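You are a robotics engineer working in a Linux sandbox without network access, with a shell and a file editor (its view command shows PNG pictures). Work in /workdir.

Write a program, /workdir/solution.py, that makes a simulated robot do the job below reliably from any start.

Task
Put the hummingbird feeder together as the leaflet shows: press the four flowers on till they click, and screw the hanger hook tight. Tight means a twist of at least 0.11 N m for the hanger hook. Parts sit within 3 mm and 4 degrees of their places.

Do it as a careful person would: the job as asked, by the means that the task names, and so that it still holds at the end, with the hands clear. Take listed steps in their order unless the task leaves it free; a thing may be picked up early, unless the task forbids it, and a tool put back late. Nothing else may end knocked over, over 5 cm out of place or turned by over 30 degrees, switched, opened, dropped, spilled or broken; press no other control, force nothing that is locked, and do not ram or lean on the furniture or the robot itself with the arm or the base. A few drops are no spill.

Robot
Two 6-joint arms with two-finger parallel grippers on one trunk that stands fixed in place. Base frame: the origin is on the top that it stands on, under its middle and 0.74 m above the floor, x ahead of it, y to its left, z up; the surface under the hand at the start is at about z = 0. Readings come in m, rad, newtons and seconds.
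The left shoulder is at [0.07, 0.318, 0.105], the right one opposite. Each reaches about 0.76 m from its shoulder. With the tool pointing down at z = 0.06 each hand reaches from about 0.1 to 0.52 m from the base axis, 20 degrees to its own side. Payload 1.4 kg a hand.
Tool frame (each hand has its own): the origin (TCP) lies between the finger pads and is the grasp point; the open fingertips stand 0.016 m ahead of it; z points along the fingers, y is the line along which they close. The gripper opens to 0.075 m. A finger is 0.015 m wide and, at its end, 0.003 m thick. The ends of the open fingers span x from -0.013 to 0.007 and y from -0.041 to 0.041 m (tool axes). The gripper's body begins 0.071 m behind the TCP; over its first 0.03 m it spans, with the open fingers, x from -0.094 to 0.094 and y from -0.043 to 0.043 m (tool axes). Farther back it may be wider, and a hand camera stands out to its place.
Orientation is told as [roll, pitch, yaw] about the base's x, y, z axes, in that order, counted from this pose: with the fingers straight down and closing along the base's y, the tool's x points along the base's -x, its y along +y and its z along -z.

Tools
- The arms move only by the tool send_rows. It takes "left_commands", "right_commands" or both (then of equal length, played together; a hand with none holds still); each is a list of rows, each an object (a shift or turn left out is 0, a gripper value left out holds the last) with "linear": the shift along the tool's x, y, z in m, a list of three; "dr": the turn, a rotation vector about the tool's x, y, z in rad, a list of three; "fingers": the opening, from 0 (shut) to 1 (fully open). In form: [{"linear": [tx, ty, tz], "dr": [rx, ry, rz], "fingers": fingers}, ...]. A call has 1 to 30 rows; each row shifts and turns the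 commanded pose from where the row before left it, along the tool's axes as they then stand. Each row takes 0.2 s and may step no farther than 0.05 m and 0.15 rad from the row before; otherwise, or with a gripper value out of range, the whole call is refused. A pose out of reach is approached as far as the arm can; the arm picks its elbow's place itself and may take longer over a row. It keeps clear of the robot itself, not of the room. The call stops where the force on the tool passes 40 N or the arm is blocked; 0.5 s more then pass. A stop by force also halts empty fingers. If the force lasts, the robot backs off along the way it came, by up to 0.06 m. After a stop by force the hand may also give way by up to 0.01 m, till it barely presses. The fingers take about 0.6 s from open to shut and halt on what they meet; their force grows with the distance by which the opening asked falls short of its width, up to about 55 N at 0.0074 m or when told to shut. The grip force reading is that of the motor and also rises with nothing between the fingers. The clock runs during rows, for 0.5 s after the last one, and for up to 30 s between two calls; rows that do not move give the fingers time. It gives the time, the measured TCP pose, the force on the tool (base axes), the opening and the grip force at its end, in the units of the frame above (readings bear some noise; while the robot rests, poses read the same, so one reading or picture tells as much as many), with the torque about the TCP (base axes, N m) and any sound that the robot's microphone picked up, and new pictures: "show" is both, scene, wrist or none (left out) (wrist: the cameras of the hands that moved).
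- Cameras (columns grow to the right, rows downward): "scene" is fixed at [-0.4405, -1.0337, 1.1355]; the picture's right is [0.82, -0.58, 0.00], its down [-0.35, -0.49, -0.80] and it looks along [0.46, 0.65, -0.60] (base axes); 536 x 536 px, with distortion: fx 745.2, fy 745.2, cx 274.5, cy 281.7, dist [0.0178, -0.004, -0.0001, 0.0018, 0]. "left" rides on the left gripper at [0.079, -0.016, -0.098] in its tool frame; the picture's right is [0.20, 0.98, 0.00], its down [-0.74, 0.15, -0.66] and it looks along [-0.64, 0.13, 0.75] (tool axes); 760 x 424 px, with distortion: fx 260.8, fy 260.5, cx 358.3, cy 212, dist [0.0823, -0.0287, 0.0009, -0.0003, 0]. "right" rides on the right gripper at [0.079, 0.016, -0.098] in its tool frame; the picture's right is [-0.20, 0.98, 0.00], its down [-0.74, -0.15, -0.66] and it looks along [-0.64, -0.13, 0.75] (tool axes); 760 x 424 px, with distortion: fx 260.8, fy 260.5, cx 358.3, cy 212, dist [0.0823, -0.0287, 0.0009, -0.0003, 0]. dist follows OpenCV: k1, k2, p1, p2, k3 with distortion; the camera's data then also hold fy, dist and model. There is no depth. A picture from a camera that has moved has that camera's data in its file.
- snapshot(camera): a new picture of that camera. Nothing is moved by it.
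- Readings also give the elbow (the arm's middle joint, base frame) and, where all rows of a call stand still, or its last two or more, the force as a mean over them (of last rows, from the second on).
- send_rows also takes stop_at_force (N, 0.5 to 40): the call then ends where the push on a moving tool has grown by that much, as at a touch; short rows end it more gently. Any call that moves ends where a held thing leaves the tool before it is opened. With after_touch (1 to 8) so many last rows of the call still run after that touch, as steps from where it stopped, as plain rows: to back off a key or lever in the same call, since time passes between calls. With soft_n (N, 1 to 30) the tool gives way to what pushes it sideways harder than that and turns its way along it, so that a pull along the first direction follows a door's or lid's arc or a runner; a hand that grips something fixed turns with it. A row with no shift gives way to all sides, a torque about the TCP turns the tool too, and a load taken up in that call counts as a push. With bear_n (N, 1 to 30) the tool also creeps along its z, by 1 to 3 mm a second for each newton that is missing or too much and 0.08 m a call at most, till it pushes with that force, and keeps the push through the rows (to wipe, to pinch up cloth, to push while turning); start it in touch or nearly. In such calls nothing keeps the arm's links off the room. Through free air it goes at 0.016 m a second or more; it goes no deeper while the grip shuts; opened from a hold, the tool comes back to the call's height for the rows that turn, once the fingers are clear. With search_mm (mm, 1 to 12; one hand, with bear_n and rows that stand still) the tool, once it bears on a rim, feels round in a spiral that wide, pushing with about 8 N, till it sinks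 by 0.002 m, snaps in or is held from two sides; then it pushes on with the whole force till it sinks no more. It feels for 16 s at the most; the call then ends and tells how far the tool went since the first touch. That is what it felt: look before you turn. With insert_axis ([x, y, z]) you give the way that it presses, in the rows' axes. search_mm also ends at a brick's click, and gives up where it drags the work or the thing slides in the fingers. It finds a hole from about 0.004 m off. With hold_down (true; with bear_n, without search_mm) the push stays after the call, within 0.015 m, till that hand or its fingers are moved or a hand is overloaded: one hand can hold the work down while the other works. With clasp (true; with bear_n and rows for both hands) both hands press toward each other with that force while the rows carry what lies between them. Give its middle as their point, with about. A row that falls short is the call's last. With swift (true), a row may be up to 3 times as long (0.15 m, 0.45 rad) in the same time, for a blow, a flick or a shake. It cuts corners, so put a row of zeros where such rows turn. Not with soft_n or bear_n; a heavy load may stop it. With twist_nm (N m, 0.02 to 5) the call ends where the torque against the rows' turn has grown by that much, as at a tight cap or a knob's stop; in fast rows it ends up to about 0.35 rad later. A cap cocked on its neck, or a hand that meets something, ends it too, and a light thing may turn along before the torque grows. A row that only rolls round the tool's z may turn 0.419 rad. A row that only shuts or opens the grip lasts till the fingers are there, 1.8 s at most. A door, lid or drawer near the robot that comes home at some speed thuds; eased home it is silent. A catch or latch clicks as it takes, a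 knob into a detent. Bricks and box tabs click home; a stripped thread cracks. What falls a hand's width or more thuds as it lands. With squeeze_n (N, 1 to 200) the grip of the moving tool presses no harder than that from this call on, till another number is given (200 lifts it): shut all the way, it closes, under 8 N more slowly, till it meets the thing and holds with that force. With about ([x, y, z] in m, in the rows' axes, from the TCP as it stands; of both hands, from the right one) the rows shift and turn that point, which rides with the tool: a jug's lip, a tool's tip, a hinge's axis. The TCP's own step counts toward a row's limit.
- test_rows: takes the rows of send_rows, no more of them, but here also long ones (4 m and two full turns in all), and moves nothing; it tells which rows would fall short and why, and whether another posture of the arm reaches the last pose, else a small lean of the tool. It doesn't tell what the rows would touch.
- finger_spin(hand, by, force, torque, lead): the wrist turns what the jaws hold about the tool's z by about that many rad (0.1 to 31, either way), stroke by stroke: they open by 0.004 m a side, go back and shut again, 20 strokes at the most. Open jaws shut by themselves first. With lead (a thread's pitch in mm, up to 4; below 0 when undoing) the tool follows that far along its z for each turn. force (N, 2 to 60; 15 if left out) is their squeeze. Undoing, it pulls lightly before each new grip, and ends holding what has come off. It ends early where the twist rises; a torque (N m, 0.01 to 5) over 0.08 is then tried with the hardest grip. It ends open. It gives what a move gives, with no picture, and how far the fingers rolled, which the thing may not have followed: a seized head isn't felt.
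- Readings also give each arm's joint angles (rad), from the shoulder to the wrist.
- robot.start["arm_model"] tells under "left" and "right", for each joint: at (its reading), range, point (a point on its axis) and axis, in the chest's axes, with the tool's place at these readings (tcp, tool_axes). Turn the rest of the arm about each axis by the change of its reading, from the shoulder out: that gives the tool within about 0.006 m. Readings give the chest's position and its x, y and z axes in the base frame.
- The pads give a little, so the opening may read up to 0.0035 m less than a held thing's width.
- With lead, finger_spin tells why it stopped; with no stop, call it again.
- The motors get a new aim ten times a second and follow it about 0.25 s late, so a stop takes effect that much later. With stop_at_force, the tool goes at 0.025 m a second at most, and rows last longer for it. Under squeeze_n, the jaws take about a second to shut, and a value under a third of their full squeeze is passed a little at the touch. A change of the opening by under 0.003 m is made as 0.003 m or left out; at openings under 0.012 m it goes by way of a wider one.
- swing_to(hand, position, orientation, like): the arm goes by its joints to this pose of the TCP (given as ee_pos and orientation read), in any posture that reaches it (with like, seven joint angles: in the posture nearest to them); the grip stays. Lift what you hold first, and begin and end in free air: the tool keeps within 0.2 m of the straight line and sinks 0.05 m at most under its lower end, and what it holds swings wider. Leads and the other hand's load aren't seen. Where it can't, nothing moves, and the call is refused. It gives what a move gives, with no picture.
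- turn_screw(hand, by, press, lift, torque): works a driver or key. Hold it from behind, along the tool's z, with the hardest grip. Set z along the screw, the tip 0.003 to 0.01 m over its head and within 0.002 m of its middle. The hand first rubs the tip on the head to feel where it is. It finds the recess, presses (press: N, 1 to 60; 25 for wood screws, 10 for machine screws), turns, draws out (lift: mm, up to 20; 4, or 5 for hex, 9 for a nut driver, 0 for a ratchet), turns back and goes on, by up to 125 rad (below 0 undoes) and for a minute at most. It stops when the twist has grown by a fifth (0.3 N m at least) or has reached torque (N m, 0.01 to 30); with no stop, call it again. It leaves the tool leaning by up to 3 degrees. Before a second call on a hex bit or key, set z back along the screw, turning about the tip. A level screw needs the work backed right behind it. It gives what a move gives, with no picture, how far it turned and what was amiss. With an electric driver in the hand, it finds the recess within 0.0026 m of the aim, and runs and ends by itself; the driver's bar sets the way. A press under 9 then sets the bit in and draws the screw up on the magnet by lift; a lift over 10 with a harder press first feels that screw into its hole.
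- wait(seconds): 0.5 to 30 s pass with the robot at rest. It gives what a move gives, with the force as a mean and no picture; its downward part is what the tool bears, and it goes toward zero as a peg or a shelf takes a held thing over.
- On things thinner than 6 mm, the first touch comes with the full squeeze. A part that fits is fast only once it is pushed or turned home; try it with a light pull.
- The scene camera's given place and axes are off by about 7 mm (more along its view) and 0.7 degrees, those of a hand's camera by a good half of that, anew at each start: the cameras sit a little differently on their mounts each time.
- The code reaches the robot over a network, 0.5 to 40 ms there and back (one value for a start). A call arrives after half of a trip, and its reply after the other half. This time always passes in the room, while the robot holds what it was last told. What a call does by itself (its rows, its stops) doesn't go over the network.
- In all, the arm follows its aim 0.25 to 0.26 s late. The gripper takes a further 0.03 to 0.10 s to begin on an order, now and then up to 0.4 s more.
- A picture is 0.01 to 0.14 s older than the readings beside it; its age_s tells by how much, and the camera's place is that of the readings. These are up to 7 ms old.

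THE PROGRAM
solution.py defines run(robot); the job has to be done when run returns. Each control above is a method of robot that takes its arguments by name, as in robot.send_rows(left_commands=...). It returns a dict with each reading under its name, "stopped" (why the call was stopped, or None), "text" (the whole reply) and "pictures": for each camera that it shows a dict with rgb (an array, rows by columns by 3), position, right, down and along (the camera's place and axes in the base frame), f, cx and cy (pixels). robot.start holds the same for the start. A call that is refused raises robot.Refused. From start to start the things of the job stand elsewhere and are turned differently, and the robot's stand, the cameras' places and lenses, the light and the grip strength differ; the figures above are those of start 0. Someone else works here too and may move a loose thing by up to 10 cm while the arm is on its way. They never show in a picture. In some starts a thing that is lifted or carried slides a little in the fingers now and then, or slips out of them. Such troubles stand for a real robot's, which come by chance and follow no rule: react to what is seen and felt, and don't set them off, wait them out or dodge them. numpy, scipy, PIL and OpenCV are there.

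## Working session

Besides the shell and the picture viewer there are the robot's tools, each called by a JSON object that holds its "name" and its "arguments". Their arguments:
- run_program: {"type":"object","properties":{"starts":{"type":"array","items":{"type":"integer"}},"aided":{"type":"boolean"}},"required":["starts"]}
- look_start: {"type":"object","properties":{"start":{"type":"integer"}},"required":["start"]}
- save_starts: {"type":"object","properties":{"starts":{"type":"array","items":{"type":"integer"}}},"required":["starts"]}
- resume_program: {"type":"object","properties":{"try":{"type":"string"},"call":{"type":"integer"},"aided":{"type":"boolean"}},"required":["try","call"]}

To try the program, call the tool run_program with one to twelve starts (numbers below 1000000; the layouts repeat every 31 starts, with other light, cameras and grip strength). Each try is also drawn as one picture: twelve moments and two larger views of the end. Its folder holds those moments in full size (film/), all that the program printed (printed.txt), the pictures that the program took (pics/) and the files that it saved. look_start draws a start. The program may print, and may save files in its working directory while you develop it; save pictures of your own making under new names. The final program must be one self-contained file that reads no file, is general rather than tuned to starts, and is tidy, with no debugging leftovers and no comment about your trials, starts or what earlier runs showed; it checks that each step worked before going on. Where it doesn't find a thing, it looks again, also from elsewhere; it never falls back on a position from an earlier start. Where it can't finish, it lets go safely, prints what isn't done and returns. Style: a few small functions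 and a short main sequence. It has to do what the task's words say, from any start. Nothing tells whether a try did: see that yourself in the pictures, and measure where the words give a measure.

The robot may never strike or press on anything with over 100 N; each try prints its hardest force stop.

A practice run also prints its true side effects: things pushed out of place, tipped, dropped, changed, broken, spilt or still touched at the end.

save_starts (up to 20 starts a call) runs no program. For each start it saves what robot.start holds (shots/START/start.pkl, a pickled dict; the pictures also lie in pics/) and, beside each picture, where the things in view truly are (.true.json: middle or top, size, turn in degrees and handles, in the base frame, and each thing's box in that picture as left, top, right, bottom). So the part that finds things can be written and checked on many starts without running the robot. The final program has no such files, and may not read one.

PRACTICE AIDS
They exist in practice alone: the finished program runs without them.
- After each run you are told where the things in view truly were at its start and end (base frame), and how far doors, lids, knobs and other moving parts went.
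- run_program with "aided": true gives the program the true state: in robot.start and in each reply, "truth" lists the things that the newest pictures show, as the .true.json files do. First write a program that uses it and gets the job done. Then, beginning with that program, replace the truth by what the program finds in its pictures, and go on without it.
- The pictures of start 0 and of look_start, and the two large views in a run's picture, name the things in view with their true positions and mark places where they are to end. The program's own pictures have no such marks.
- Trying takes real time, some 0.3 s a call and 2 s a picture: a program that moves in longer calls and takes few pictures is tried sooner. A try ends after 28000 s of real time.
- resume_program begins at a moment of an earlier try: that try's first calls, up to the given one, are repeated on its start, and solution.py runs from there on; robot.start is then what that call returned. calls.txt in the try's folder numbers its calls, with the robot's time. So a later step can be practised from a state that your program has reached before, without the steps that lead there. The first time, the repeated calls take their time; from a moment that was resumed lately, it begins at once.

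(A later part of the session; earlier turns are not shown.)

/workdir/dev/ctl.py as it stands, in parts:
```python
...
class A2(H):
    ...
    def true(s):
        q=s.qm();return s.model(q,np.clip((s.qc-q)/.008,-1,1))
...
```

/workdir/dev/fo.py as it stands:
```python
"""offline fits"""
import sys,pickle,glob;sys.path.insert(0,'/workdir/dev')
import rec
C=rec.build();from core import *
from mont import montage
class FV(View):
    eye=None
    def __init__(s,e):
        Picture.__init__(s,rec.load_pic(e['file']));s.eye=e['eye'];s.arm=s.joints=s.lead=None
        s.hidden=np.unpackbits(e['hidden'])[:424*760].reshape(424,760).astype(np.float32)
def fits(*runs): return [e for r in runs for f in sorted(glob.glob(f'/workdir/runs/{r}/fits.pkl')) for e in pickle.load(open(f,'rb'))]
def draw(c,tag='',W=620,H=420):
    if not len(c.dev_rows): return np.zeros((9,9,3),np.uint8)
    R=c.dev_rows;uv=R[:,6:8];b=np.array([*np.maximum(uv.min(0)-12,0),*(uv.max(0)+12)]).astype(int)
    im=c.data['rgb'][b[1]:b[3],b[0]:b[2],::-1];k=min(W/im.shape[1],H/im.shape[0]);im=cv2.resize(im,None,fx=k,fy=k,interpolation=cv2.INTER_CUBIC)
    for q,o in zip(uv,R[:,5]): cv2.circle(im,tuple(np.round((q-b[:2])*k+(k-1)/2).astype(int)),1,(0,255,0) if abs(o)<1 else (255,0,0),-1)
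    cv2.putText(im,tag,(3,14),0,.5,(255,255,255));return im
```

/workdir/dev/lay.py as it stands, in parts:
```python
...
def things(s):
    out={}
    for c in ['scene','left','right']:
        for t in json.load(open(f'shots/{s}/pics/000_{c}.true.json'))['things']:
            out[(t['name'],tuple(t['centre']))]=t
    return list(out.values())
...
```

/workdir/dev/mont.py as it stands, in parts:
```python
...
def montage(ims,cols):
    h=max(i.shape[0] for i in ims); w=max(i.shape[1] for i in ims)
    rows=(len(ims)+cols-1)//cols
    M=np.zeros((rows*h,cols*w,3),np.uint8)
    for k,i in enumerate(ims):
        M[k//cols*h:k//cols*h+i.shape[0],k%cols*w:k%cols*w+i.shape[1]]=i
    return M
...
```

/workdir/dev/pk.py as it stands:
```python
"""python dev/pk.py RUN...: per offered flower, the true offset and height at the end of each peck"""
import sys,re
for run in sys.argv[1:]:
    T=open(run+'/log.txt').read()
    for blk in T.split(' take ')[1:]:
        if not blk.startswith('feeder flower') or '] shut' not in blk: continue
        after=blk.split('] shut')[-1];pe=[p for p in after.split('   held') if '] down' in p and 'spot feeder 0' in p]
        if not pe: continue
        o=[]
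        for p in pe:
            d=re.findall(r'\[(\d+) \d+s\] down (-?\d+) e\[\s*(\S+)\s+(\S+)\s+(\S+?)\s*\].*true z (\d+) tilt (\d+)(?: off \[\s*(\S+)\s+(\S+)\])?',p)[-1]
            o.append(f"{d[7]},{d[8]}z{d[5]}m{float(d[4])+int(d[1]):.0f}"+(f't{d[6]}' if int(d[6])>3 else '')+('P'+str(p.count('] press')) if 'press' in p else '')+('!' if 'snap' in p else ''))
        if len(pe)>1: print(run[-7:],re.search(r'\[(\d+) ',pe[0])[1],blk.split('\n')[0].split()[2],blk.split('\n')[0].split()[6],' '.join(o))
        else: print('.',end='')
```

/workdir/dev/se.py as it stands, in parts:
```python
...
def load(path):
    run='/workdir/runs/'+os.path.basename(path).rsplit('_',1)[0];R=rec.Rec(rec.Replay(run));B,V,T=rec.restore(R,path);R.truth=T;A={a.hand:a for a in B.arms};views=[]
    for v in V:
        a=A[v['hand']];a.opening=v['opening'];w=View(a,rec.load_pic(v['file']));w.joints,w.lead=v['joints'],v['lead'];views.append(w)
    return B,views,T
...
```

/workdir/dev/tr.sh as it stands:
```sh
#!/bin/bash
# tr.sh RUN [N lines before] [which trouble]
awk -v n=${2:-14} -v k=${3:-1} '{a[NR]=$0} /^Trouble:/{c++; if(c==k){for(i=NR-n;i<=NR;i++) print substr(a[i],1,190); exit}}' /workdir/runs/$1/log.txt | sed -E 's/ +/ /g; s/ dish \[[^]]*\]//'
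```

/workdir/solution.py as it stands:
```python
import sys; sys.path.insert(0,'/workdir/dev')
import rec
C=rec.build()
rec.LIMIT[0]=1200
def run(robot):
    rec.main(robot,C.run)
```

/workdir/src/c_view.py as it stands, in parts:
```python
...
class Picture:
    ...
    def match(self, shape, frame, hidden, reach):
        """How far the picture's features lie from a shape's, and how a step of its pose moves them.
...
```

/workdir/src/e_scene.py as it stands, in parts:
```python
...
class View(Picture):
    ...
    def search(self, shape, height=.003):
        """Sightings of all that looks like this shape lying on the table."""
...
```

```bash
cd /workdir && python dev/pk.py runs/029_* | cut -c1-230 | head -70
```

```text
.start13 243 left 10 0,1z46m15 0,1z46m15 0,0z46m15 0,1z46m16 0,0z46m15 0,0z46m16 1,0z47m0P2!
start13 322 left 0 2,-2z53m5P4 1,0z47m0P2!
..start14 245 left 0 0,3z53m6P4 1,2z53m6P4 0,1z47m0P2!
start14 304 left 0 5,-1z53m6P4 -1,-4z55m8 1,1z59m13 8,1z52m7t4P4 -1,-5z55m10t5 8,2z52m7t5P4 -1,0z58m12 5,1z53m7P4 5,4z52m7P4 -4,2z58m12 5,0z52m8t5 9,5z52m7t5P4 -4,1z53m7P4 1,0z47m2P2!
.start15 170 left 0 -2,3z53m6P4 -1,3z52m6t5P4 0,0z46m1t6P4 2,3z51m7t6P4 -2,3z52m8t7 0,0z45m3t7P4 0,5z52m8t6 -2,-1z52m9t8 4,2z51m8t7 -3,3z52m9t7 1,-1z46m3t6P4 4,5z50m9t8 -2,-2z52m8t4 4,1z52m8t5 -2,3z52m7t5P4 1,-2z52m7t4P4 5,3z52m7t
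.start15 496 left 10 -1,1z46m16 -1,1z46m16 -1,0z46m16 -1,0z46m17 -1,0z46m16 -1,0z46m16 2,2z53m7P4 0,-4z53m7P4 5,-1z53m7P4 0,0z46m1P2!
start15 611 left 10 -2,2z53m6P4 0,0z46m0P2!
start15 658 left 10 -2,1z53m6P4 1,0z47m-0P2!
..start16 237 left 10 0,-1z46m16 0,-1z46m16 0,0z46m16 0,0z46m16 0,2z61m16 0,0z46m16 0,0z46m16 0,0z46m16 0,0z46m15 0,1z62m16 0,0z46m16 0,1z46m16 0,0z62m17 0,1z46m17 -1,1z46m16 -1,0z46m17 0,0z46m17 0,0z62m17
start16 466 left 10 -1,0z46m15 0,0z46m16 0,0z46m16 0,0z46m16 -1,0z62m16 0,0z46m17 32,-10z46m1P4 32,-15z46m0P4 -11,35z46m0P4 30,-12z46m0P4 -11,30z46m0P4 37,-10z46m0P4 0,-1z47m1P2!
....start18 253 right 0 0,0z46m15 0,0z46m16 -1,1z62m16 0,0z61m16 -4,1z61m17 2,1z61m17t4 -1,5z53m8 -2,-3z53m8 1,3z53m8 -4,2z53m8 1,-3z53m8 1,2z53m8 -6,-1z62m16 2,-2z62m16 -5,4z61m17 -1,-3z61m18 3,5z61m17t4 -7,1z61m17t4
start18 481 right 0 -1,0z46m15 -1,0z46m16 -2,1z62m16 -1,1z62m16 -3,1z62m18 0,1z62m17 -1,3z53m8 0,0z47m2P2!
.start19 236 left 10 -3,1z53m6t4P4 0,0z47m-1P2!
...start20 294 left 0 -2,0z61m16 -4,2z61m16 -2,0z61m16 -4,2z61m17t4 -2,2z61m16t4 0,1z46m18 -1,4z51m7t5P4 -1,-1z46m2t5P2!
.start20 421 left 20 -1,0z46m14 -1,0z46m14 -1,0z46m15 -1,0z46m15 -1,0z46m15 -1,-1z46m15 -1,-1z46m16 -1,-3z62m16 0,0z46m16 -3,2z62m15 -1,0z46m16 -1,0z46m16 -1,0z46m16 -1,0z46m17 -1,3z62m17 0,-1z46m17 -1,-1z46m17 -2,-1z62m17
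start20 744 right 10 0,0z46m15 0,0z46m15 0,-2z62m15 0,0z46m16 0,-2z62m15 3,1z61m16
start20 883 right 10 0,-1z46m15 1,-4z62m16 0,-1z46m16 3,2z62m17 1,1z62m16 2,-3z62m16
..........start25 242 left 10 2,-3z53m7P4 1,1z46m0P2!
....
```

```bash
cd /workdir && cat dev/mont.py; for s in 20 27 23; do echo "--- $s"; grep -n -E "take hanger|Trouble|shut" runs/029_start$s/log.txt | head -24 | cut -c1-200; done; ls runs/029_start27 | head -30
```

```text
import sys,cv2,numpy as np
def montage(ims,cols):
    h=max(i.shape[0] for i in ims); w=max(i.shape[1] for i in ims)
    rows=(len(ims)+cols-1)//cols
    M=np.zeros((rows*h,cols*w,3),np.uint8)
    for k,i in enumerate(ims):
        M[k//cols*h:k//cols*h+i.shape[0],k%cols*w:k%cols*w+i.shape[1]]=i
    return M
if __name__=='__main__':
    out=sys.argv[1]; cols=int(sys.argv[2]); sc=float(sys.argv[3])
    ims=[]
    for f in sys.argv[4:]:
        i=cv2.imread(f); i=cv2.resize(i,None,fx=sc,fy=sc,interpolation=cv2.INTER_AREA if sc<1 else cv2.INTER_CUBIC)
        cv2.putText(i,'/'.join(f.split('/')[-3:])[-40:],(3,14),0,0.45,(0,255,0),1)
        ims.append(i)
    cv2.imwrite(out,montage(ims,cols))
--- 20
11: take hanger hook left cost 12.45 pitch 40 [-0.31 -0.03  2.35  0.55  0.91 -1.16]
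19:Trouble: the left arm was stopped: stopped in row 1 (left hand): the force on the tool passed its limit at 40 N (the readings are from after the stop); the commanded pose is now the measured one.
32: take hanger hook left cost 12.98 pitch 40 [-0.31 -0.02  2.33  0.57  0.9  -1.19]
40:  [161 287s] shut e[ 5.8 -0.5  5.6] 1.9d f[-2  2 11] w2.8 | true z -6 tilt 93 stops so far: 1, the hardest at 40 N
53:  [183 329s] shut e[0.1 0.1 3.3] 0.9d f[0 3 3] w4.1 | true z 0 tilt 0 stops so far: 1, the hardest at 40 N
77:  [215 378s] shut e[0.9 0.5 1.7] 0.5d f[1 1 8] w32.8 | true z 0 tilt 0 stops so far: 1, the hardest at 40 N
104:  [250 432s] shut e[-0.5 -0.  -0. ] 0.4d f[0 0 5] w28.2 | true z 0 tilt 0 stops so far: 1, the hardest at 40 N
128:  [282 474s] shut e[-0.   1.1 -1.3] 0.4d f[-1 -1  5] w28.1 | true z 0 tilt 0 stops so far: 1, the hardest at 40 N
190:  [374 593s] shut e[-1.7 -0.2  0.9] 0.5d f[1 1 6] w28.4 | true z 0 tilt 0 stops so far: 1, the hardest at 40 N
214:  [408 647s] shut e[-0.3  0.8 -1.3] 0.2d f[ 1 -6  0] w28.3 | true z 0 tilt 1 stops so far: 1, the hardest at 40 N
299:Trouble: the feeder flower does not go on.
324:  [638 961s] shut e[ 0.4  0.  -0.3] 0.2d f[1 1 7] w28.3 | true z 0 tilt 1 stops so far: 1, the hardest at 40 N
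329:Trouble: the right arm cannot reach that far.
354:  [733 1120s] shut e[-1.3 -0.2  0.3] 0.3d f[ 1 -1  5] w28.6 | true z 0 tilt 0 stops so far: 1, the hardest at 40 N
387:Trouble: the right arm cannot reach that far.
412:  [871 1329s] shut e[-0.1 -0.4 -0. ] 0.2d f[ 1 -2  6] w28.6 | true z 0 tilt 0 stops so far: 1, the hardest at 40 N
445:Trouble: the right arm cannot reach that far.
--- 27
11: take hanger hook left cost 2.06 pitch 0 [-0.22  0.05  2.2   0.88  1.54 -1.79]
18:  [72 132s] shut e[2.8 0.2 1.5] 0.7d f[-1  1  6] w6.0 | true z -11 tilt 103
19: take hanger hook left cost 2.11 pitch 10 [-0.34  0.09  2.14  0.97  1.38 -1.94]
26:  [86 152s] shut e[ 1.8 -0.7  0.1] 14.8d f[0 0 6] w3.4 | true z -6 tilt 96
42:Trouble: the perch ring is not where it was.
63: take hanger hook left cost 0.88 pitch 10 [1.29 0.66 1.34 0.94 1.52 0.  ]
70:  [258 453s] shut e[ 0.2 -1.   0.9] 0.3d f[ 0 -2  5] w5.5 | true z -8 tilt 90
71: take hanger hook left cost 0.89 pitch 10 [ 1.29  0.6   1.43  0.91  1.52 -0.  ]
79:  [272 472s] shut e[ 0.2  1.  13.5] 0.3d f[ 2 -2 10] w24.0 | true z -8 tilt 90
80: take hanger hook left cost 0.75 pitch 10 [ 1.29  0.72  1.23  0.99  1.5  -0.11]
88:  [286 489s] shut e[-0.5  1.1  2.3] 0.4d f[1 2 7] w5.5 | true z -8 tilt 90
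89: take hanger hook left cost 0.97 pitch 10 [ 1.29  0.72  1.23  0.99  1.5  -0.11]
99:  [308 517s] shut e[-0.1 -1.3  4.6] 1.4d f[ 2 -2  8] w5.5 | true z -11 tilt 96
100: take hanger hook left cost 0.59 pitch 10 [ 1.31  0.65  1.35  0.94  1.49 -0.17]
111:  [333 547s] shut e[3.2 0.1 0.4] 0.5d f[0 1 4] w4.6 | true z -12 tilt 96
118:Trouble: the left arm was stopped: out of reach.
140:Trouble: the perch ring is not where it was.
162:Trouble: the perch ring is not where it was.
--- 23
19:  [76 137s] shut e[0.1 1.2 2.1] 0.6d f[ 1 -2  4] w3.8 | true z 0 tilt 0
43:  [109 182s] shut e[-0.5  0.  -0.2] 0.4d f[-3  2  4] w32.7 | true z 0 tilt 0
70:  [144 226s] shut e[-1.3  1.3 -1.2] 0.3d f[ 1 -1  5] w28.5 | true z 0 tilt 0
94:  [175 267s] shut e[0.1 1.1 0.3] 0.2d f[1 0 6] w28.5 | true z 0 tilt 0
118:  [207 312s] shut e[ 0.2 -0.8  0.2] 0.3d f[-1 -2  6] w28.5 | true z 0 tilt 0
142:  [238 353s] shut e[ 1.1  0.4 -0.2] 0.2d f[2 0 6] w28.1 | true z 0 tilt 0
166:  [270 398s] shut e[-0.   0.2 -0.6] 0.1d f[ 0 -2  5] w50.9 | true z 0 tilt 0
184: take hanger hook left cost 3.55 pitch 33 [-0.43  1.03  0.75  0.94  1.89  0.48]
190:  [302 447s] shut e[ 6.   3.3 21. ] 1.6d f[-8 -4  0] w23.9 | true z -11 tilt 97
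191:Trouble: the left arm cannot reach that far.
201: take hanger hook left cost 3.51 pitch 33 [-0.42  1.    0.8   0.92  1.89  0.48]
209:  [387 584s] shut e[6.5 4.3 6.4] 1.4d f[-4 -2  1] w0.0 | true z -11 tilt 97
210:Trouble: the left arm cannot reach that far.
220: take hanger hook left cost 4.30 pitch 40 [-0.44  1.06  0.74  0.8   1.94  0.43]
230:  [475 727s] shut e[2.2 1.5 4.7] 0.8d f[9 3 0] w2.3 | true z -12 tilt 96
236: take hanger hook left cost 0.21 pitch 33 [-0.56 -0.1   2.4   0.4   1.82  0.35]
243:  [498 763s] shut e[1.2 0.7 3.7] 0.9d f[-1 -1  4] w2.7 | true z -11 tilt 97
250: take hanger hook left cost 0.72 pitch 20 [-0.5  -0.12  2.07  0.96  1.72  0.38]
257:  [523 803s] shut e[-0.   2.1  0.5] 0.4d f[0 0 5] w3.4 | true z 0 tilt 0
276:Trouble: the hanger hook does not sit right.
290:Trouble: the hanger hook is not to be seen.
calls.txt
ck_p0.pkl
ck_p0_243.pkl
ck_p0_408.pkl
ck_p0_488.pkl
ck_trouble_114.pkl
ck_trouble_343.pkl
ck_trouble_423.pkl
ck_trouble_506.pkl
core.txt
film
film.png
fit001_spot87.jpg
fit002_spot0.jpg
fit003_held16.jpg
fit004_spot0.jpg
fit005_spot0.jpg
fit006_spot0.jpg
fit007_spot71.jpg
fit008_spot51.jpg
fit009_spot64.jpg
fit010_spot56.jpg
fit011_spot5.jpg
fit012_spot53.jpg
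fit013_spot50.jpg
fit014_spot65.jpg
fit015_held6.jpg
fit016_spot15.jpg
fit017_spot14.jpg
fit018_spot17.jpg
```

```bash
cd /workdir && python - <<'E'
import sys;sys.path.insert(0,'dev')
import cv2,json,numpy as np
from lay import things
from mont import montage
ims=[]
for s in (0,2,6,7,15,19,20,26,27,12,24,23):
    T=things(s);h=[t for t in T if t['name']=='hanger hook'];r=[t for t in T if t['name']=='perch ring'][0]
    print(s,h and {k:h[0][k] for k in ('centre','size','yaw','tilt','foot_top_z')},'ring',r['centre'][:2],r['tilt'], h and np.hypot(*(np.array(h[0]['centre'])-r['centre'])[:2]).round(3))
    TT=json.load(open(f'shots/{s}/pics/000_scene.true.json'))['things'];hh=[t for t in TT if t['name']=='hanger hook']
    im=cv2.imread(f'shots/{s}/pics/000_scene.png')
    if hh:
        b=hh[0]['box'];c=((b[0]+b[2])//2,(b[1]+b[3])//2)
        im=cv2.getRectSubPix(im,(120,90),c)
    im=cv2.resize(im,(400,300),interpolation=cv2.INTER_CUBIC);cv2.putText(im,str(s),(5,20),0,.7,(255,255,255),2);ims.append(im)
cv2.imwrite('dev/a.png',montage(ims,4))
E
```

```text
0 {'centre': [0.359, 0.55, 0.019], 'size': [0.031, 0.025, 0.117], 'yaw': 76.0, 'tilt': 96, 'foot_top_z': [0.0, 0.037]} ring [0.338, 0.47] 0 0.083
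2 {'centre': [0.282, 0.329, 0.014], 'size': [0.031, 0.025, 0.117], 'yaw': -167.0, 'tilt': 89, 'foot_top_z': [-0.007, 0.034]} ring [0.303, 0.4] 0 0.074
6 {'centre': [0.388, 0.483, 0.016], 'size': [0.031, 0.025, 0.117], 'yaw': -27.0, 'tilt': 94, 'foot_top_z': [0.0, 0.032]} ring [0.328, 0.388] 0 0.112
7 {'centre': [0.469, 0.21, 0.014], 'size': [0.031, 0.025, 0.117], 'yaw': 48.0, 'tilt': 88, 'foot_top_z': [-0.005, 0.033]} ring [0.388, 0.263] 0 0.097
15 {'centre': [0.308, 0.427, 0.019], 'size': [0.031, 0.025, 0.117], 'yaw': 158.0, 'tilt': 97, 'foot_top_z': [-0.001, 0.039]} ring [0.36, 0.405] 0 0.056
19 {'centre': [0.385, 0.37, 0.014], 'size': [0.031, 0.025, 0.117], 'yaw': 111.0, 'tilt': 102, 'foot_top_z': [-0.011, 0.038]} ring [0.379, 0.41] 0 0.04
20 {'centre': [0.355, 0.295, 0.014], 'size': [0.031, 0.025, 0.117], 'yaw': 39.0, 'tilt': 97, 'foot_top_z': [-0.012, 0.039]} ring [0.253, 0.305] 0 0.102
26 {'centre': [0.298, 0.523, 0.011], 'size': [0.031, 0.025, 0.117], 'yaw': 46.0, 'tilt': 92, 'foot_top_z': [-0.01, 0.032]} ring [0.226, 0.443] 0 0.108
27 {'centre': [0.316, 0.393, 0.015], 'size': [0.031, 0.025, 0.117], 'yaw': -180.0, 'tilt': 98, 'foot_top_z': [-0.008, 0.038]} ring [0.233, 0.353] 0 0.092
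12 {'centre': [0.723, 0.411, 0.012], 'size': [0.031, 0.025, 0.117], 'yaw': -30.0, 'tilt': 90, 'foot_top_z': [-0.008, 0.033]} ring [0.37, 0.377] 0 0.355
24 {'centre': [0.762, -0.139, 0.012], 'size': [0.031, 0.025, 0.117], 'yaw': -169.0, 'tilt': 90, 'foot_top_z': [-0.003, 0.028]} ring [0.565, -0.049] 0 0.217
23 {'centre': [0.564, 0.593, 0.009], 'size': [0.031, 0.025, 0.117], 'yaw': -29.0, 'tilt': 97, 'foot_top_z': [-0.011, 0.029]} ring [0.379, 0.422] 0 0.252
```

View /workdir/dev/a.png

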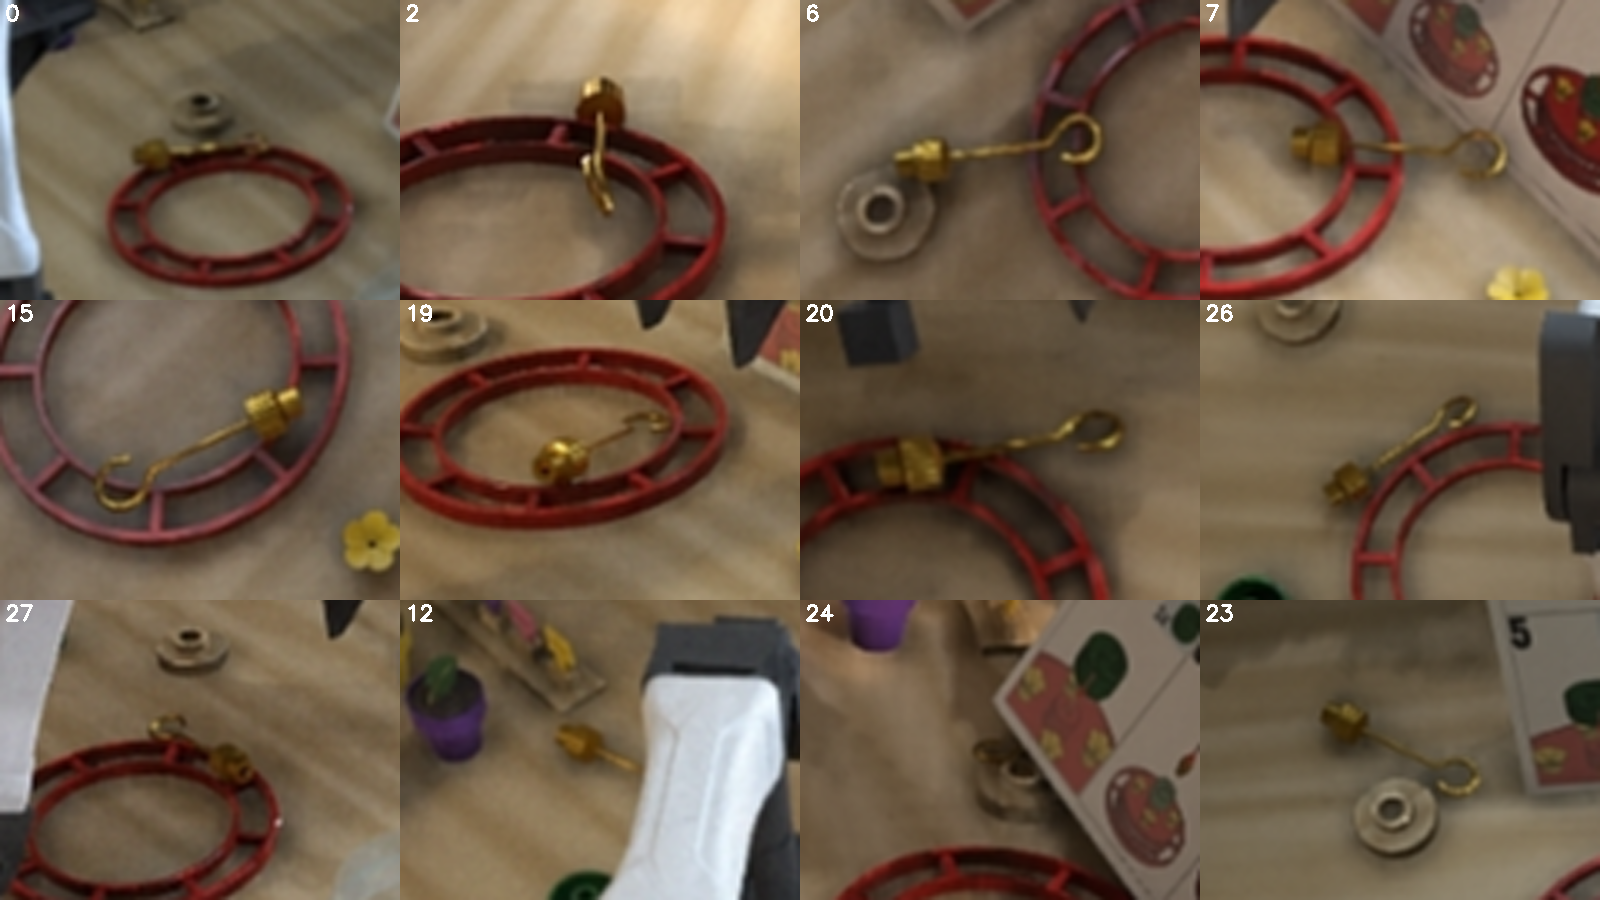

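```bash
cd /workdir && python dev/mont.py dev/b.png 3 1 runs/029_start27/fit001* runs/029_start27/fit002* runs/029_start27/fit003* runs/029_start20/fit001* runs/029_start20/fit002* runs/029_start20/fit003* && sed -n 8,42p runs/029_start27/log.txt | cut -c1-170; dev/tr.sh 029_start23 8 1
```

```text
found [('dish', 5.7), ('ring', 3.3), ('over', 7.7), ('ower', 5.8), ('ower', 5.3), ('ower', 4.6), ('ower', 1.8), ('moat', 2.3), ('hook', 0.6)]
 dish [-7.  4.];  ring [-8.  1.]; cover [-6.  4.]; lower [-8.  2.]; lower [-7.  2.]; lower [-7.  1.]; lower [-6.  3.];  moat [-9.  0.];  hook [-8. -1.]; 
== checkpoint p0 call 60 t 98 cpu 17 real 240
 take hanger hook left cost 2.06 pitch 0 [-0.22  0.05  2.2   0.88  1.54 -1.79]
   vantage [0. 0. 0.] -0.92
   routes [0.0, 0.0, 0.0, 0.0, 0.0, 0.0]
   spot hanger hook 0.87 0.87 [-2.7  2.  10.1]
  [69 128s] down 27 e[0.5 0.4 0.6] 0.4d f[ 0 -1  4] w24.5 
  [70 130s] down 14 e[-0.1  0.4 -0.1] 0.4d f[ 0 -1  4] w24.5 
  [71 131s] down 0 e[-0.  -0.1  0. ] 0.1d f[0 1 4] w24.5 
  [72 132s] shut e[2.8 0.2 1.5] 0.7d f[-1  1  6] w6.0 | true z -11 tilt 103
 take hanger hook left cost 2.11 pitch 10 [-0.34  0.09  2.14  0.97  1.38 -1.94]
   vantage [0. 0. 0.] -0.84
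   routes [0.0, 0.0, 0.0, 0.0, 0.0, 0.0]
   spot hanger hook 0.0 0.12 [-1.7  3.8 -5. ]
  [83 148s] down 26 e[-0.3 -0.5  1. ] 15.0d f[ 0 -1  3] w24.2 
  [84 149s] down 13 e[-0.5  0.3  0.4] 15.2d f[ 1 -1  3] w24.2 
  [85 151s] down 0 e[0.3 0.4 0.4] 15.3d f[1 0 2] w24.2 
  [86 152s] shut e[ 1.8 -0.7  0.1] 14.8d f[0 0 6] w3.4 | true z -6 tilt 96
   routes [0.0, 0.0, 0.0, 0.0, 0.0, 0.0]
   held 0.16 [ -0.9  -1.1  -0.2 -44.3  -2.7 -22.3]
  [92 165s] down 37 e[-1.1  2.1  1.8] 0.5d f[1 0 5] w5.0 | true z 31 tilt 91
  [93 166s] down 24 e[ 0.3 -4.2  4.5] 0.6d f[ 1 -1  5] w5.3 | true z 16 tilt 95
  [94 168s] down 10 e[ 1.4 -8.5  2.3] 2.3d f[ 0 -1  5] w5.0 | true z -3 tilt 98
  [95 169s] down -3 e[  2.  -10.8  10.5] 3.6d f[ 1 -6 10] w2.9 | true z -2 tilt 94
 awkward 0.0
 take perch ring left cost 0.27 pitch 0 [ 0.1  -0.02  2.29  0.87  1.53  0.39]
   vantage [ 0.   -0.06  0.  ] -0.87
   routes [0.0, 0.0, 0.0, 0.0, 0.0, 0.0]
   spot perch ring 0.0 0 [-0.  0.  0.]
   routes [0.0, 0.0, 0.0, 0.0, 0.0, 0.0]
   spot perch ring 0.0 0 [-0.  0. -0.]
   routes [0.0, 0.0, 0.0, 0.0, 0.0, 0.0]
   spot perch ring 0.0 0 [0. 0. 0.]
Trouble: the perch ring is not where it was.
 awkward 0.7
 take hanger hook left cost 3.55 pitch 33 [-0.43 1.03 0.75 0.94 1.89 0.48]
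 vantage [0.04 0. 0.04] -0.84
 routes [0.0, 0.0, 0.14, 0.0, 0.0, 0.0]
 spot hanger hook 0.85 0.85 [ 1.2 6. -0.3]
 [301 445s] down 0 e[-6.3 -1.4 19.7] 0.4d f[-12 -5 -3] w23.9 
 [302 447s] down 12 e[6. 3.3 8.8] 1.6d f[-8 -4 0] w23.9 
 [302 447s] shut e[ 6. 3.3 21. ] 1.6d f[-8 -4 0] w23.9 | true z -11 tilt 97
Trouble: the left arm cannot reach that far.
```

View /workdir/dev/b.png

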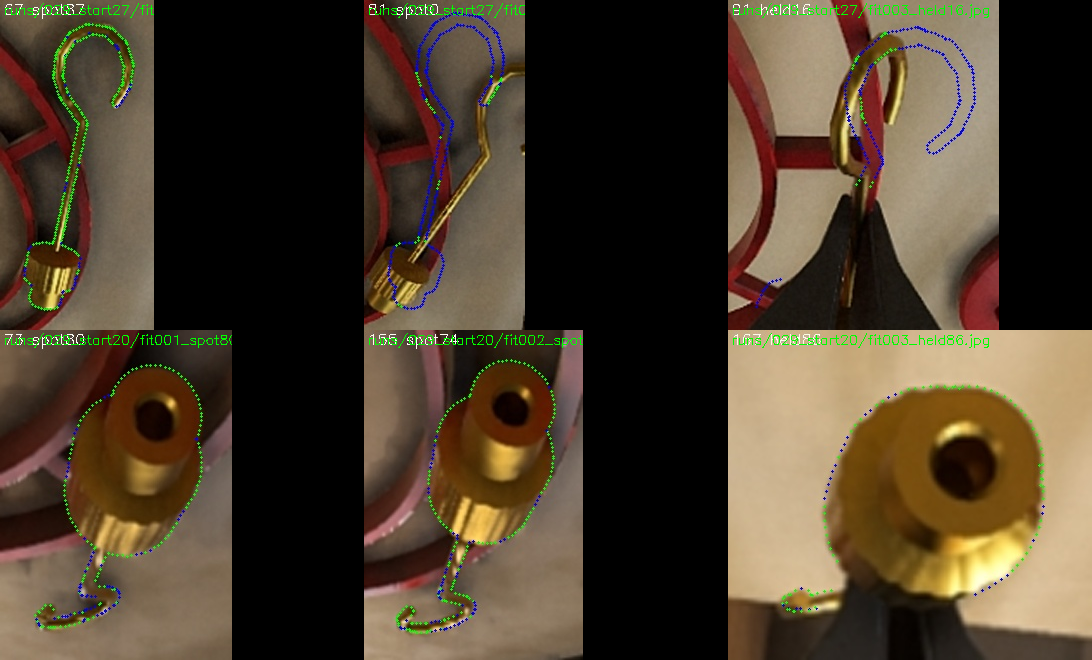

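```bash
cd /workdir && cat dev/calls.py; python dev/calls.py 029_start23 296 303 hook | cut -c1-220; python - <<'E'
import pickle,numpy as np
st,log=pickle.load(open('/workdir/runs/029_start23/log.pkl','rb'))
print(np.round(st['arm_model']['left']['range'],2))
E
```

```text
"""python dev/calls.py RUN FIRST LAST [name]: short list of calls"""
import sys,pickle,numpy as np
S,L=pickle.load(open(f'/workdir/runs/{sys.argv[1]}/log.pkl','rb'));name=sys.argv[4] if len(sys.argv)>4 else None
for n in range(int(sys.argv[2]),int(sys.argv[3])+1):
    f,k,r=L[n-1];h=k.get('hand') or k.get('camera') or ('left' if 'left_commands' in k else 'right')
    rows=k.get(h+'_commands',[]);o=f"{n} {f} {h} {len(rows)}r t{r.get('t')}"
    if h+'_ee_pos' in r: o+=f" p{np.round(r[h+'_ee_pos'],3)} w{r[h+'_grip_width']} j{np.round(np.array(r[h+'_joint angles'])[[0,1,3,4,5,6]],2)}"
    o+=' '.join(l[:260] for l in r['text'].split('\n') if not l.startswith(('left_','right_','chest','t:','left joints','right joints','truth')) and f!='snapshot')
    for t in r.get('truth') or []:
        if name and name in t['name']: o+=f" | {t['centre']} t{t['tilt']}"
    print(o)
296 send_rows left 30r t435.6 p[0.528 0.525 0.136] w0.0749 j[-0.38  0.85  0.61  1.26  1.92  0.52] | [0.564, 0.593, 0.009] t97 | [0.513, 0.595, 0.01] t0
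297 send_rows left 5r t437.2 p[0.533 0.528 0.103] w0.0749 j[-0.38  0.87  0.68  1.18  1.92  0.52] | [0.564, 0.593, 0.009] t97 | [0.513, 0.595, 0.01] t0
298 wait right 0r t438.2 p[ 0.236 -0.353  0.272] w0.0749 j[-0.3  -0.6   1.71  1.34  1.57  0.01] | [0.564, 0.593, 0.009] t97 | [0.513, 0.595, 0.01] t0
299 snapshot left 0r tNone | [0.564, 0.593, 0.009] t97 | [0.513, 0.595, 0.01] t0
300 send_rows left 10r t440.8 p[0.55  0.566 0.031] w0.0239 j[-0.44  1.22  0.3   1.26  1.89  0.48] | [0.564, 0.593, 0.009] t97 | [0.513, 0.595, 0.01] t0
301 send_rows left 17r t444.9 p[0.551 0.568 0.036] w0.0239 j[-0.44  1.01  0.72  0.99  1.89  0.48] | [0.564, 0.593, 0.009] t97 | [0.513, 0.596, 0.01] t0
302 send_rows left 6r t446.6 p[0.564 0.571 0.036] w0.0239 j[-0.44  1.09  0.56  1.04  1.89  0.48] | [0.564, 0.593, 0.009] t97 | [0.513, 0.596, 0.01] t0
303 send_rows left 1r t447.3 p[0.564 0.571 0.036] w0.0239 j[-0.44  1.09  0.56  1.04  1.89  0.48] | [0.564, 0.593, 0.009] t97 | [0.513, 0.596, 0.01] t0
[[-2.58  3.02]
 [-1.54  2.06]
 [ 0.    0.  ]
 [ 0.03  3.05]
 [-1.54  1.54]
 [ 0.03  3.11]
 [-2.06  2.06]]
```

```bash
cd /workdir && python - <<'E'
import glob,re,collections,numpy as np
D=collections.defaultdict(list)
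for f in glob.glob('runs/02[5-9]_*/log.txt'):
    cur=None
    for l in open(f):
        m=re.match(r' take (\w+ \w+) (\w+) cost ([\d.]+) pitch (-?\d+)',l)
        if m: cur=m[1];first=True;D[cur+' cost'].append(float(m[3]))
        m=re.match(r'   held ([\d.]+)',l)
        if m and cur and first: D[cur].append(float(m[1]));first=False
        m=re.search(r' shut e.* w([\d.]+)',l)
        if m and cur: D[cur+' w'].append(float(m[1]))
for k in sorted(D): print(k,len(D[k]),np.percentile(D[k],[0,5,25,50,75,95,100]).round(2))
print(sorted(D['hanger hook w']))
print(sorted(D['hanger hook']))
E
ls /tmp/sv | head -40 | tr '\n' ' '; cat dev/se.py | head -50; cat dev/sv.py
```

```text
ant moat 17 [0.73 0.76 0.83 0.88 0.93 0.94 0.96]
ant moat cost 21 [0.23 0.23 0.31 0.56 0.67 1.48 4.46]
ant moat w 17 [50.1 50.1 50.5 50.7 50.8 50.9 50.9]
feeder cover 22 [0.55 0.73 0.84 0.89 0.93 0.95 0.97]
feeder cover cost 23 [0.29 0.31 0.4  0.61 0.83 1.3  1.36]
feeder cover w 22 [32.2  32.3  32.7  32.85 33.   33.1  33.3 ]
feeder flower 95 [0.66 0.73 0.86 0.92 0.97 0.99 1.  ]
feeder flower cost 122 [0.18 0.22 0.31 0.38 0.66 3.34 3.81]
feeder flower w 98 [ 0.  28.1 28.3 28.3 28.4 28.5 28.6]
hanger hook 53 [0.06 0.66 0.78 0.86 0.9  0.92 0.98]
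hanger hook cost 74 [ 0.21  0.26  0.46  0.7   1.55  9.06 12.98]
hanger hook w 66 [ 0.    0.    2.8   2.95  3.28  5.5  24.  ]
nectar dish 6 [0.86 0.87 0.89 0.91 0.94 0.96 0.97]
nectar dish cost 6 [0.46 0.46 0.47 0.5  0.6  1.5  1.8 ]
nectar dish w 6 [9.   9.   9.02 9.1  9.1  9.32 9.4 ]
perch ring 24 [0.75 0.78 0.82 0.88 0.9  0.94 0.96]
perch ring cost 28 [0.25 0.25 0.27 0.28 0.3  0.36 0.36]
perch ring w 24 [3.8  4.1  4.2  4.2  4.4  4.48 4.5 ]
[0.0, 0.0, 0.0, 0.0, 0.0, 2.3, 2.7, 2.7, 2.7, 2.7, 2.7, 2.7, 2.8, 2.8, 2.8, 2.8, 2.8, 2.8, 2.8, 2.8, 2.8, 2.8, 2.8, 2.8, 2.8, 2.9, 2.9, 2.9, 2.9, 2.9, 2.9, 2.9, 2.9, 3.0, 3.0, 3.0, 3.0, 3.0, 3.0, 3.1, 3.1, 3.2, 3.2, 3.2, 3.2, 3.2, 3.2, 3.2, 3.2, 3.3, 3.4, 3.4, 3.4, 3.4, 3.4, 3.4, 3.5, 3.5, 3.5, 4.6, 5.5, 5.5, 5.5, 6.0, 23.9, 24.0]
[0.06, 0.16, 0.64, 0.67, 0.67, 0.68, 0.7, 0.7, 0.74, 0.74, 0.76, 0.78, 0.78, 0.78, 0.79, 0.8, 0.82, 0.82, 0.84, 0.84, 0.84, 0.85, 0.86, 0.86, 0.86, 0.86, 0.86, 0.86, 0.87, 0.87, 0.87, 0.87, 0.87, 0.87, 0.88, 0.88, 0.88, 0.89, 0.89, 0.9, 0.9, 0.9, 0.9, 0.9, 0.9, 0.91, 0.91, 0.92, 0.92, 0.92, 0.93, 0.97, 0.98]
024_start0_70.pkl 024_start12_67.pkl 024_start22_72.pkl 024_start30_66.pkl 026_start10_230.pkl 026_start10_303.pkl 026_start10_379.pkl 026_start10_66.pkl 026_start11_303.pkl 026_start11_560.pkl 026_start11_64.pkl 026_start17_70.pkl 026_start1_530.pkl 026_start1_611.pkl 026_start1_62.pkl 026_start1_690.pkl 026_start2_143.pkl 026_start2_371.pkl 026_start2_66.pkl 026_start2_706.pkl 026_start3_345.pkl 026_start3_66.pkl 026_start4_353.pkl 026_start4_423.pkl 026_start4_497.pkl 026_start4_65.pkl 026_start5_402.pkl 026_start5_508.pkl 026_start5_570.pkl 026_start5_67.pkl 026_start6_545.pkl 026_start6_607.pkl 026_start6_66.pkl 026_start6_668.pkl 026_start7_141.pkl 026_start7_218.pkl 026_start7_455.pkl 026_start7_65.pkl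 026_start8_456.pkl 026_start8_518.pkl """offline survey evaluation"""
import sys;sys.path.insert(0,'/workdir/dev')
from fo import *
import os,time,io,contextlib
def load(path):
    run='/workdir/runs/'+os.path.basename(path).rsplit('_',1)[0];R=rec.Rec(rec.Replay(run));B,V,T=rec.restore(R,path);R.truth=T;A={a.hand:a for a in B.arms};views=[]
    for v in V:
        a=A[v['hand']];a.opening=v['opening'];w=View(a,rec.load_pic(v['file']));w.joints,w.lead=v['joints'],v['lead'];views.append(w)
    return B,views,T
def one(path):
    B,views,T=load(path);t0=time.process_time();o=os.path.basename(path)[:-4].replace('start','')+f' n{len(B.fitted)} '
    try:
        with contextlib.redirect_stdout(out:=io.StringIO()): B.study(views)
    except Trouble as e: return o+str(e)
    if not B.parts: return o+'NO DISH'
    for p in B.parts:
        t=rec.truth_of(rec.CUR,{'feeder':'nectar dish'}.get(p.shape.name,p.shape.name),p.pose[:3,3]);c=apply(p.pose,.0585*UP) if p.shape.name==HOOK.name else p.pose[:3,3]
        e=norm((c-t['centre'])[:2])*1e3 if t else -1
        if p.shape.name=='feeder' and len(B.fitted)>1:
            fl=[s for k,s in B.fitted if k is FLOWER];F=[np.array(t['centre']) for t in T if t['name']==FLOWER.name]
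            if fl: o+='yaw%.0f '%max(min(norm((apply(p.pose,s[:3,3])-f)[:2]) for f in F)*1e3 for s in fl)
        if p.shape is not FLOWER or e>8 or support(p.track)<1: o+=f"{'STAND' if p.shape is STANDING else p.shape.name.split()[-1]} {support(p.track):.1f}/{e:.0f} "
    miss=[s.name.split()[-1] for s in set(KIT[len(B.fitted):]) if sum(p.shape.name==s.name for p in B.parts)<KIT[len(B.fitted):].count(s)]
    o+=' '.join(l.split()[1][:2]+l[l.index('['):] for l in out.getvalue().split('\n') if l.startswith('    ') and ('hook' in l or 'moat' in l or 'flower' in l))
    return o+(f'MISS {miss}' if miss else '')+f' {time.process_time()-t0:.0f}s'
if __name__=='__main__':
    import multiprocessing as mp
    with mp.Pool(2) as P:
        for l in P.imap(one,sorted(f for a in sys.argv[1:] for f in glob.glob(f'/tmp/sv/*{a}*.pkl'))): print(l,flush=True)
"""python dev/sv.py RUN...: replays, and pickles (bench, views, truth) at each study into /tmp/sv"""
import sys,os,io,contextlib,pickle;sys.path.insert(0,'/workdir/dev');import rec
os.makedirs('/tmp/sv',exist_ok=True);os.makedirs('/tmp/rp',exist_ok=True)
for run in [os.path.abspath(r) for r in sys.argv[1:]]:
    os.chdir('/tmp/rp');rec.SRC=open(run+'/core.txt').read();G={};exec(open(run+'/solution.py').read(),G);import core as C;C=sys.modules['core'];old=C.Bench.study;C.keep=lambda *a:0;C.save=lambda *a,**k:0
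    left=[max(1,open(run+'/log.txt').read().count("found [('eder'")//2+open(run+'/log.txt').read().count("found [('dish'")//2+open(run+'/log.txt').read().count("dish is not to be seen"))]
    def study(s,views):
        V=[dict(file=v.data['file'],hand=v.arm.hand,opening=v.opening,joints=v.joints,lead=v.lead) for v in views];T={}
        for a,k,r in rec.CUR.log[-70:]:
            for t in r.get('truth') or []: T[t['name'],tuple(round(x,2) for x in t['centre'])]=t
        rec.P(open(f'/tmp/sv/{os.path.basename(run)}_{rec.CUR.n}.pkl','wb')).dump((0,(s,V,list(T.values()))));left[0]-=1
        if not left[0]: raise KeyboardInterrupt
        return old(s,views)
    C.Bench.study=study
    with contextlib.redirect_stdout(io.StringIO()): G['run'](rec.Replay(run))
```

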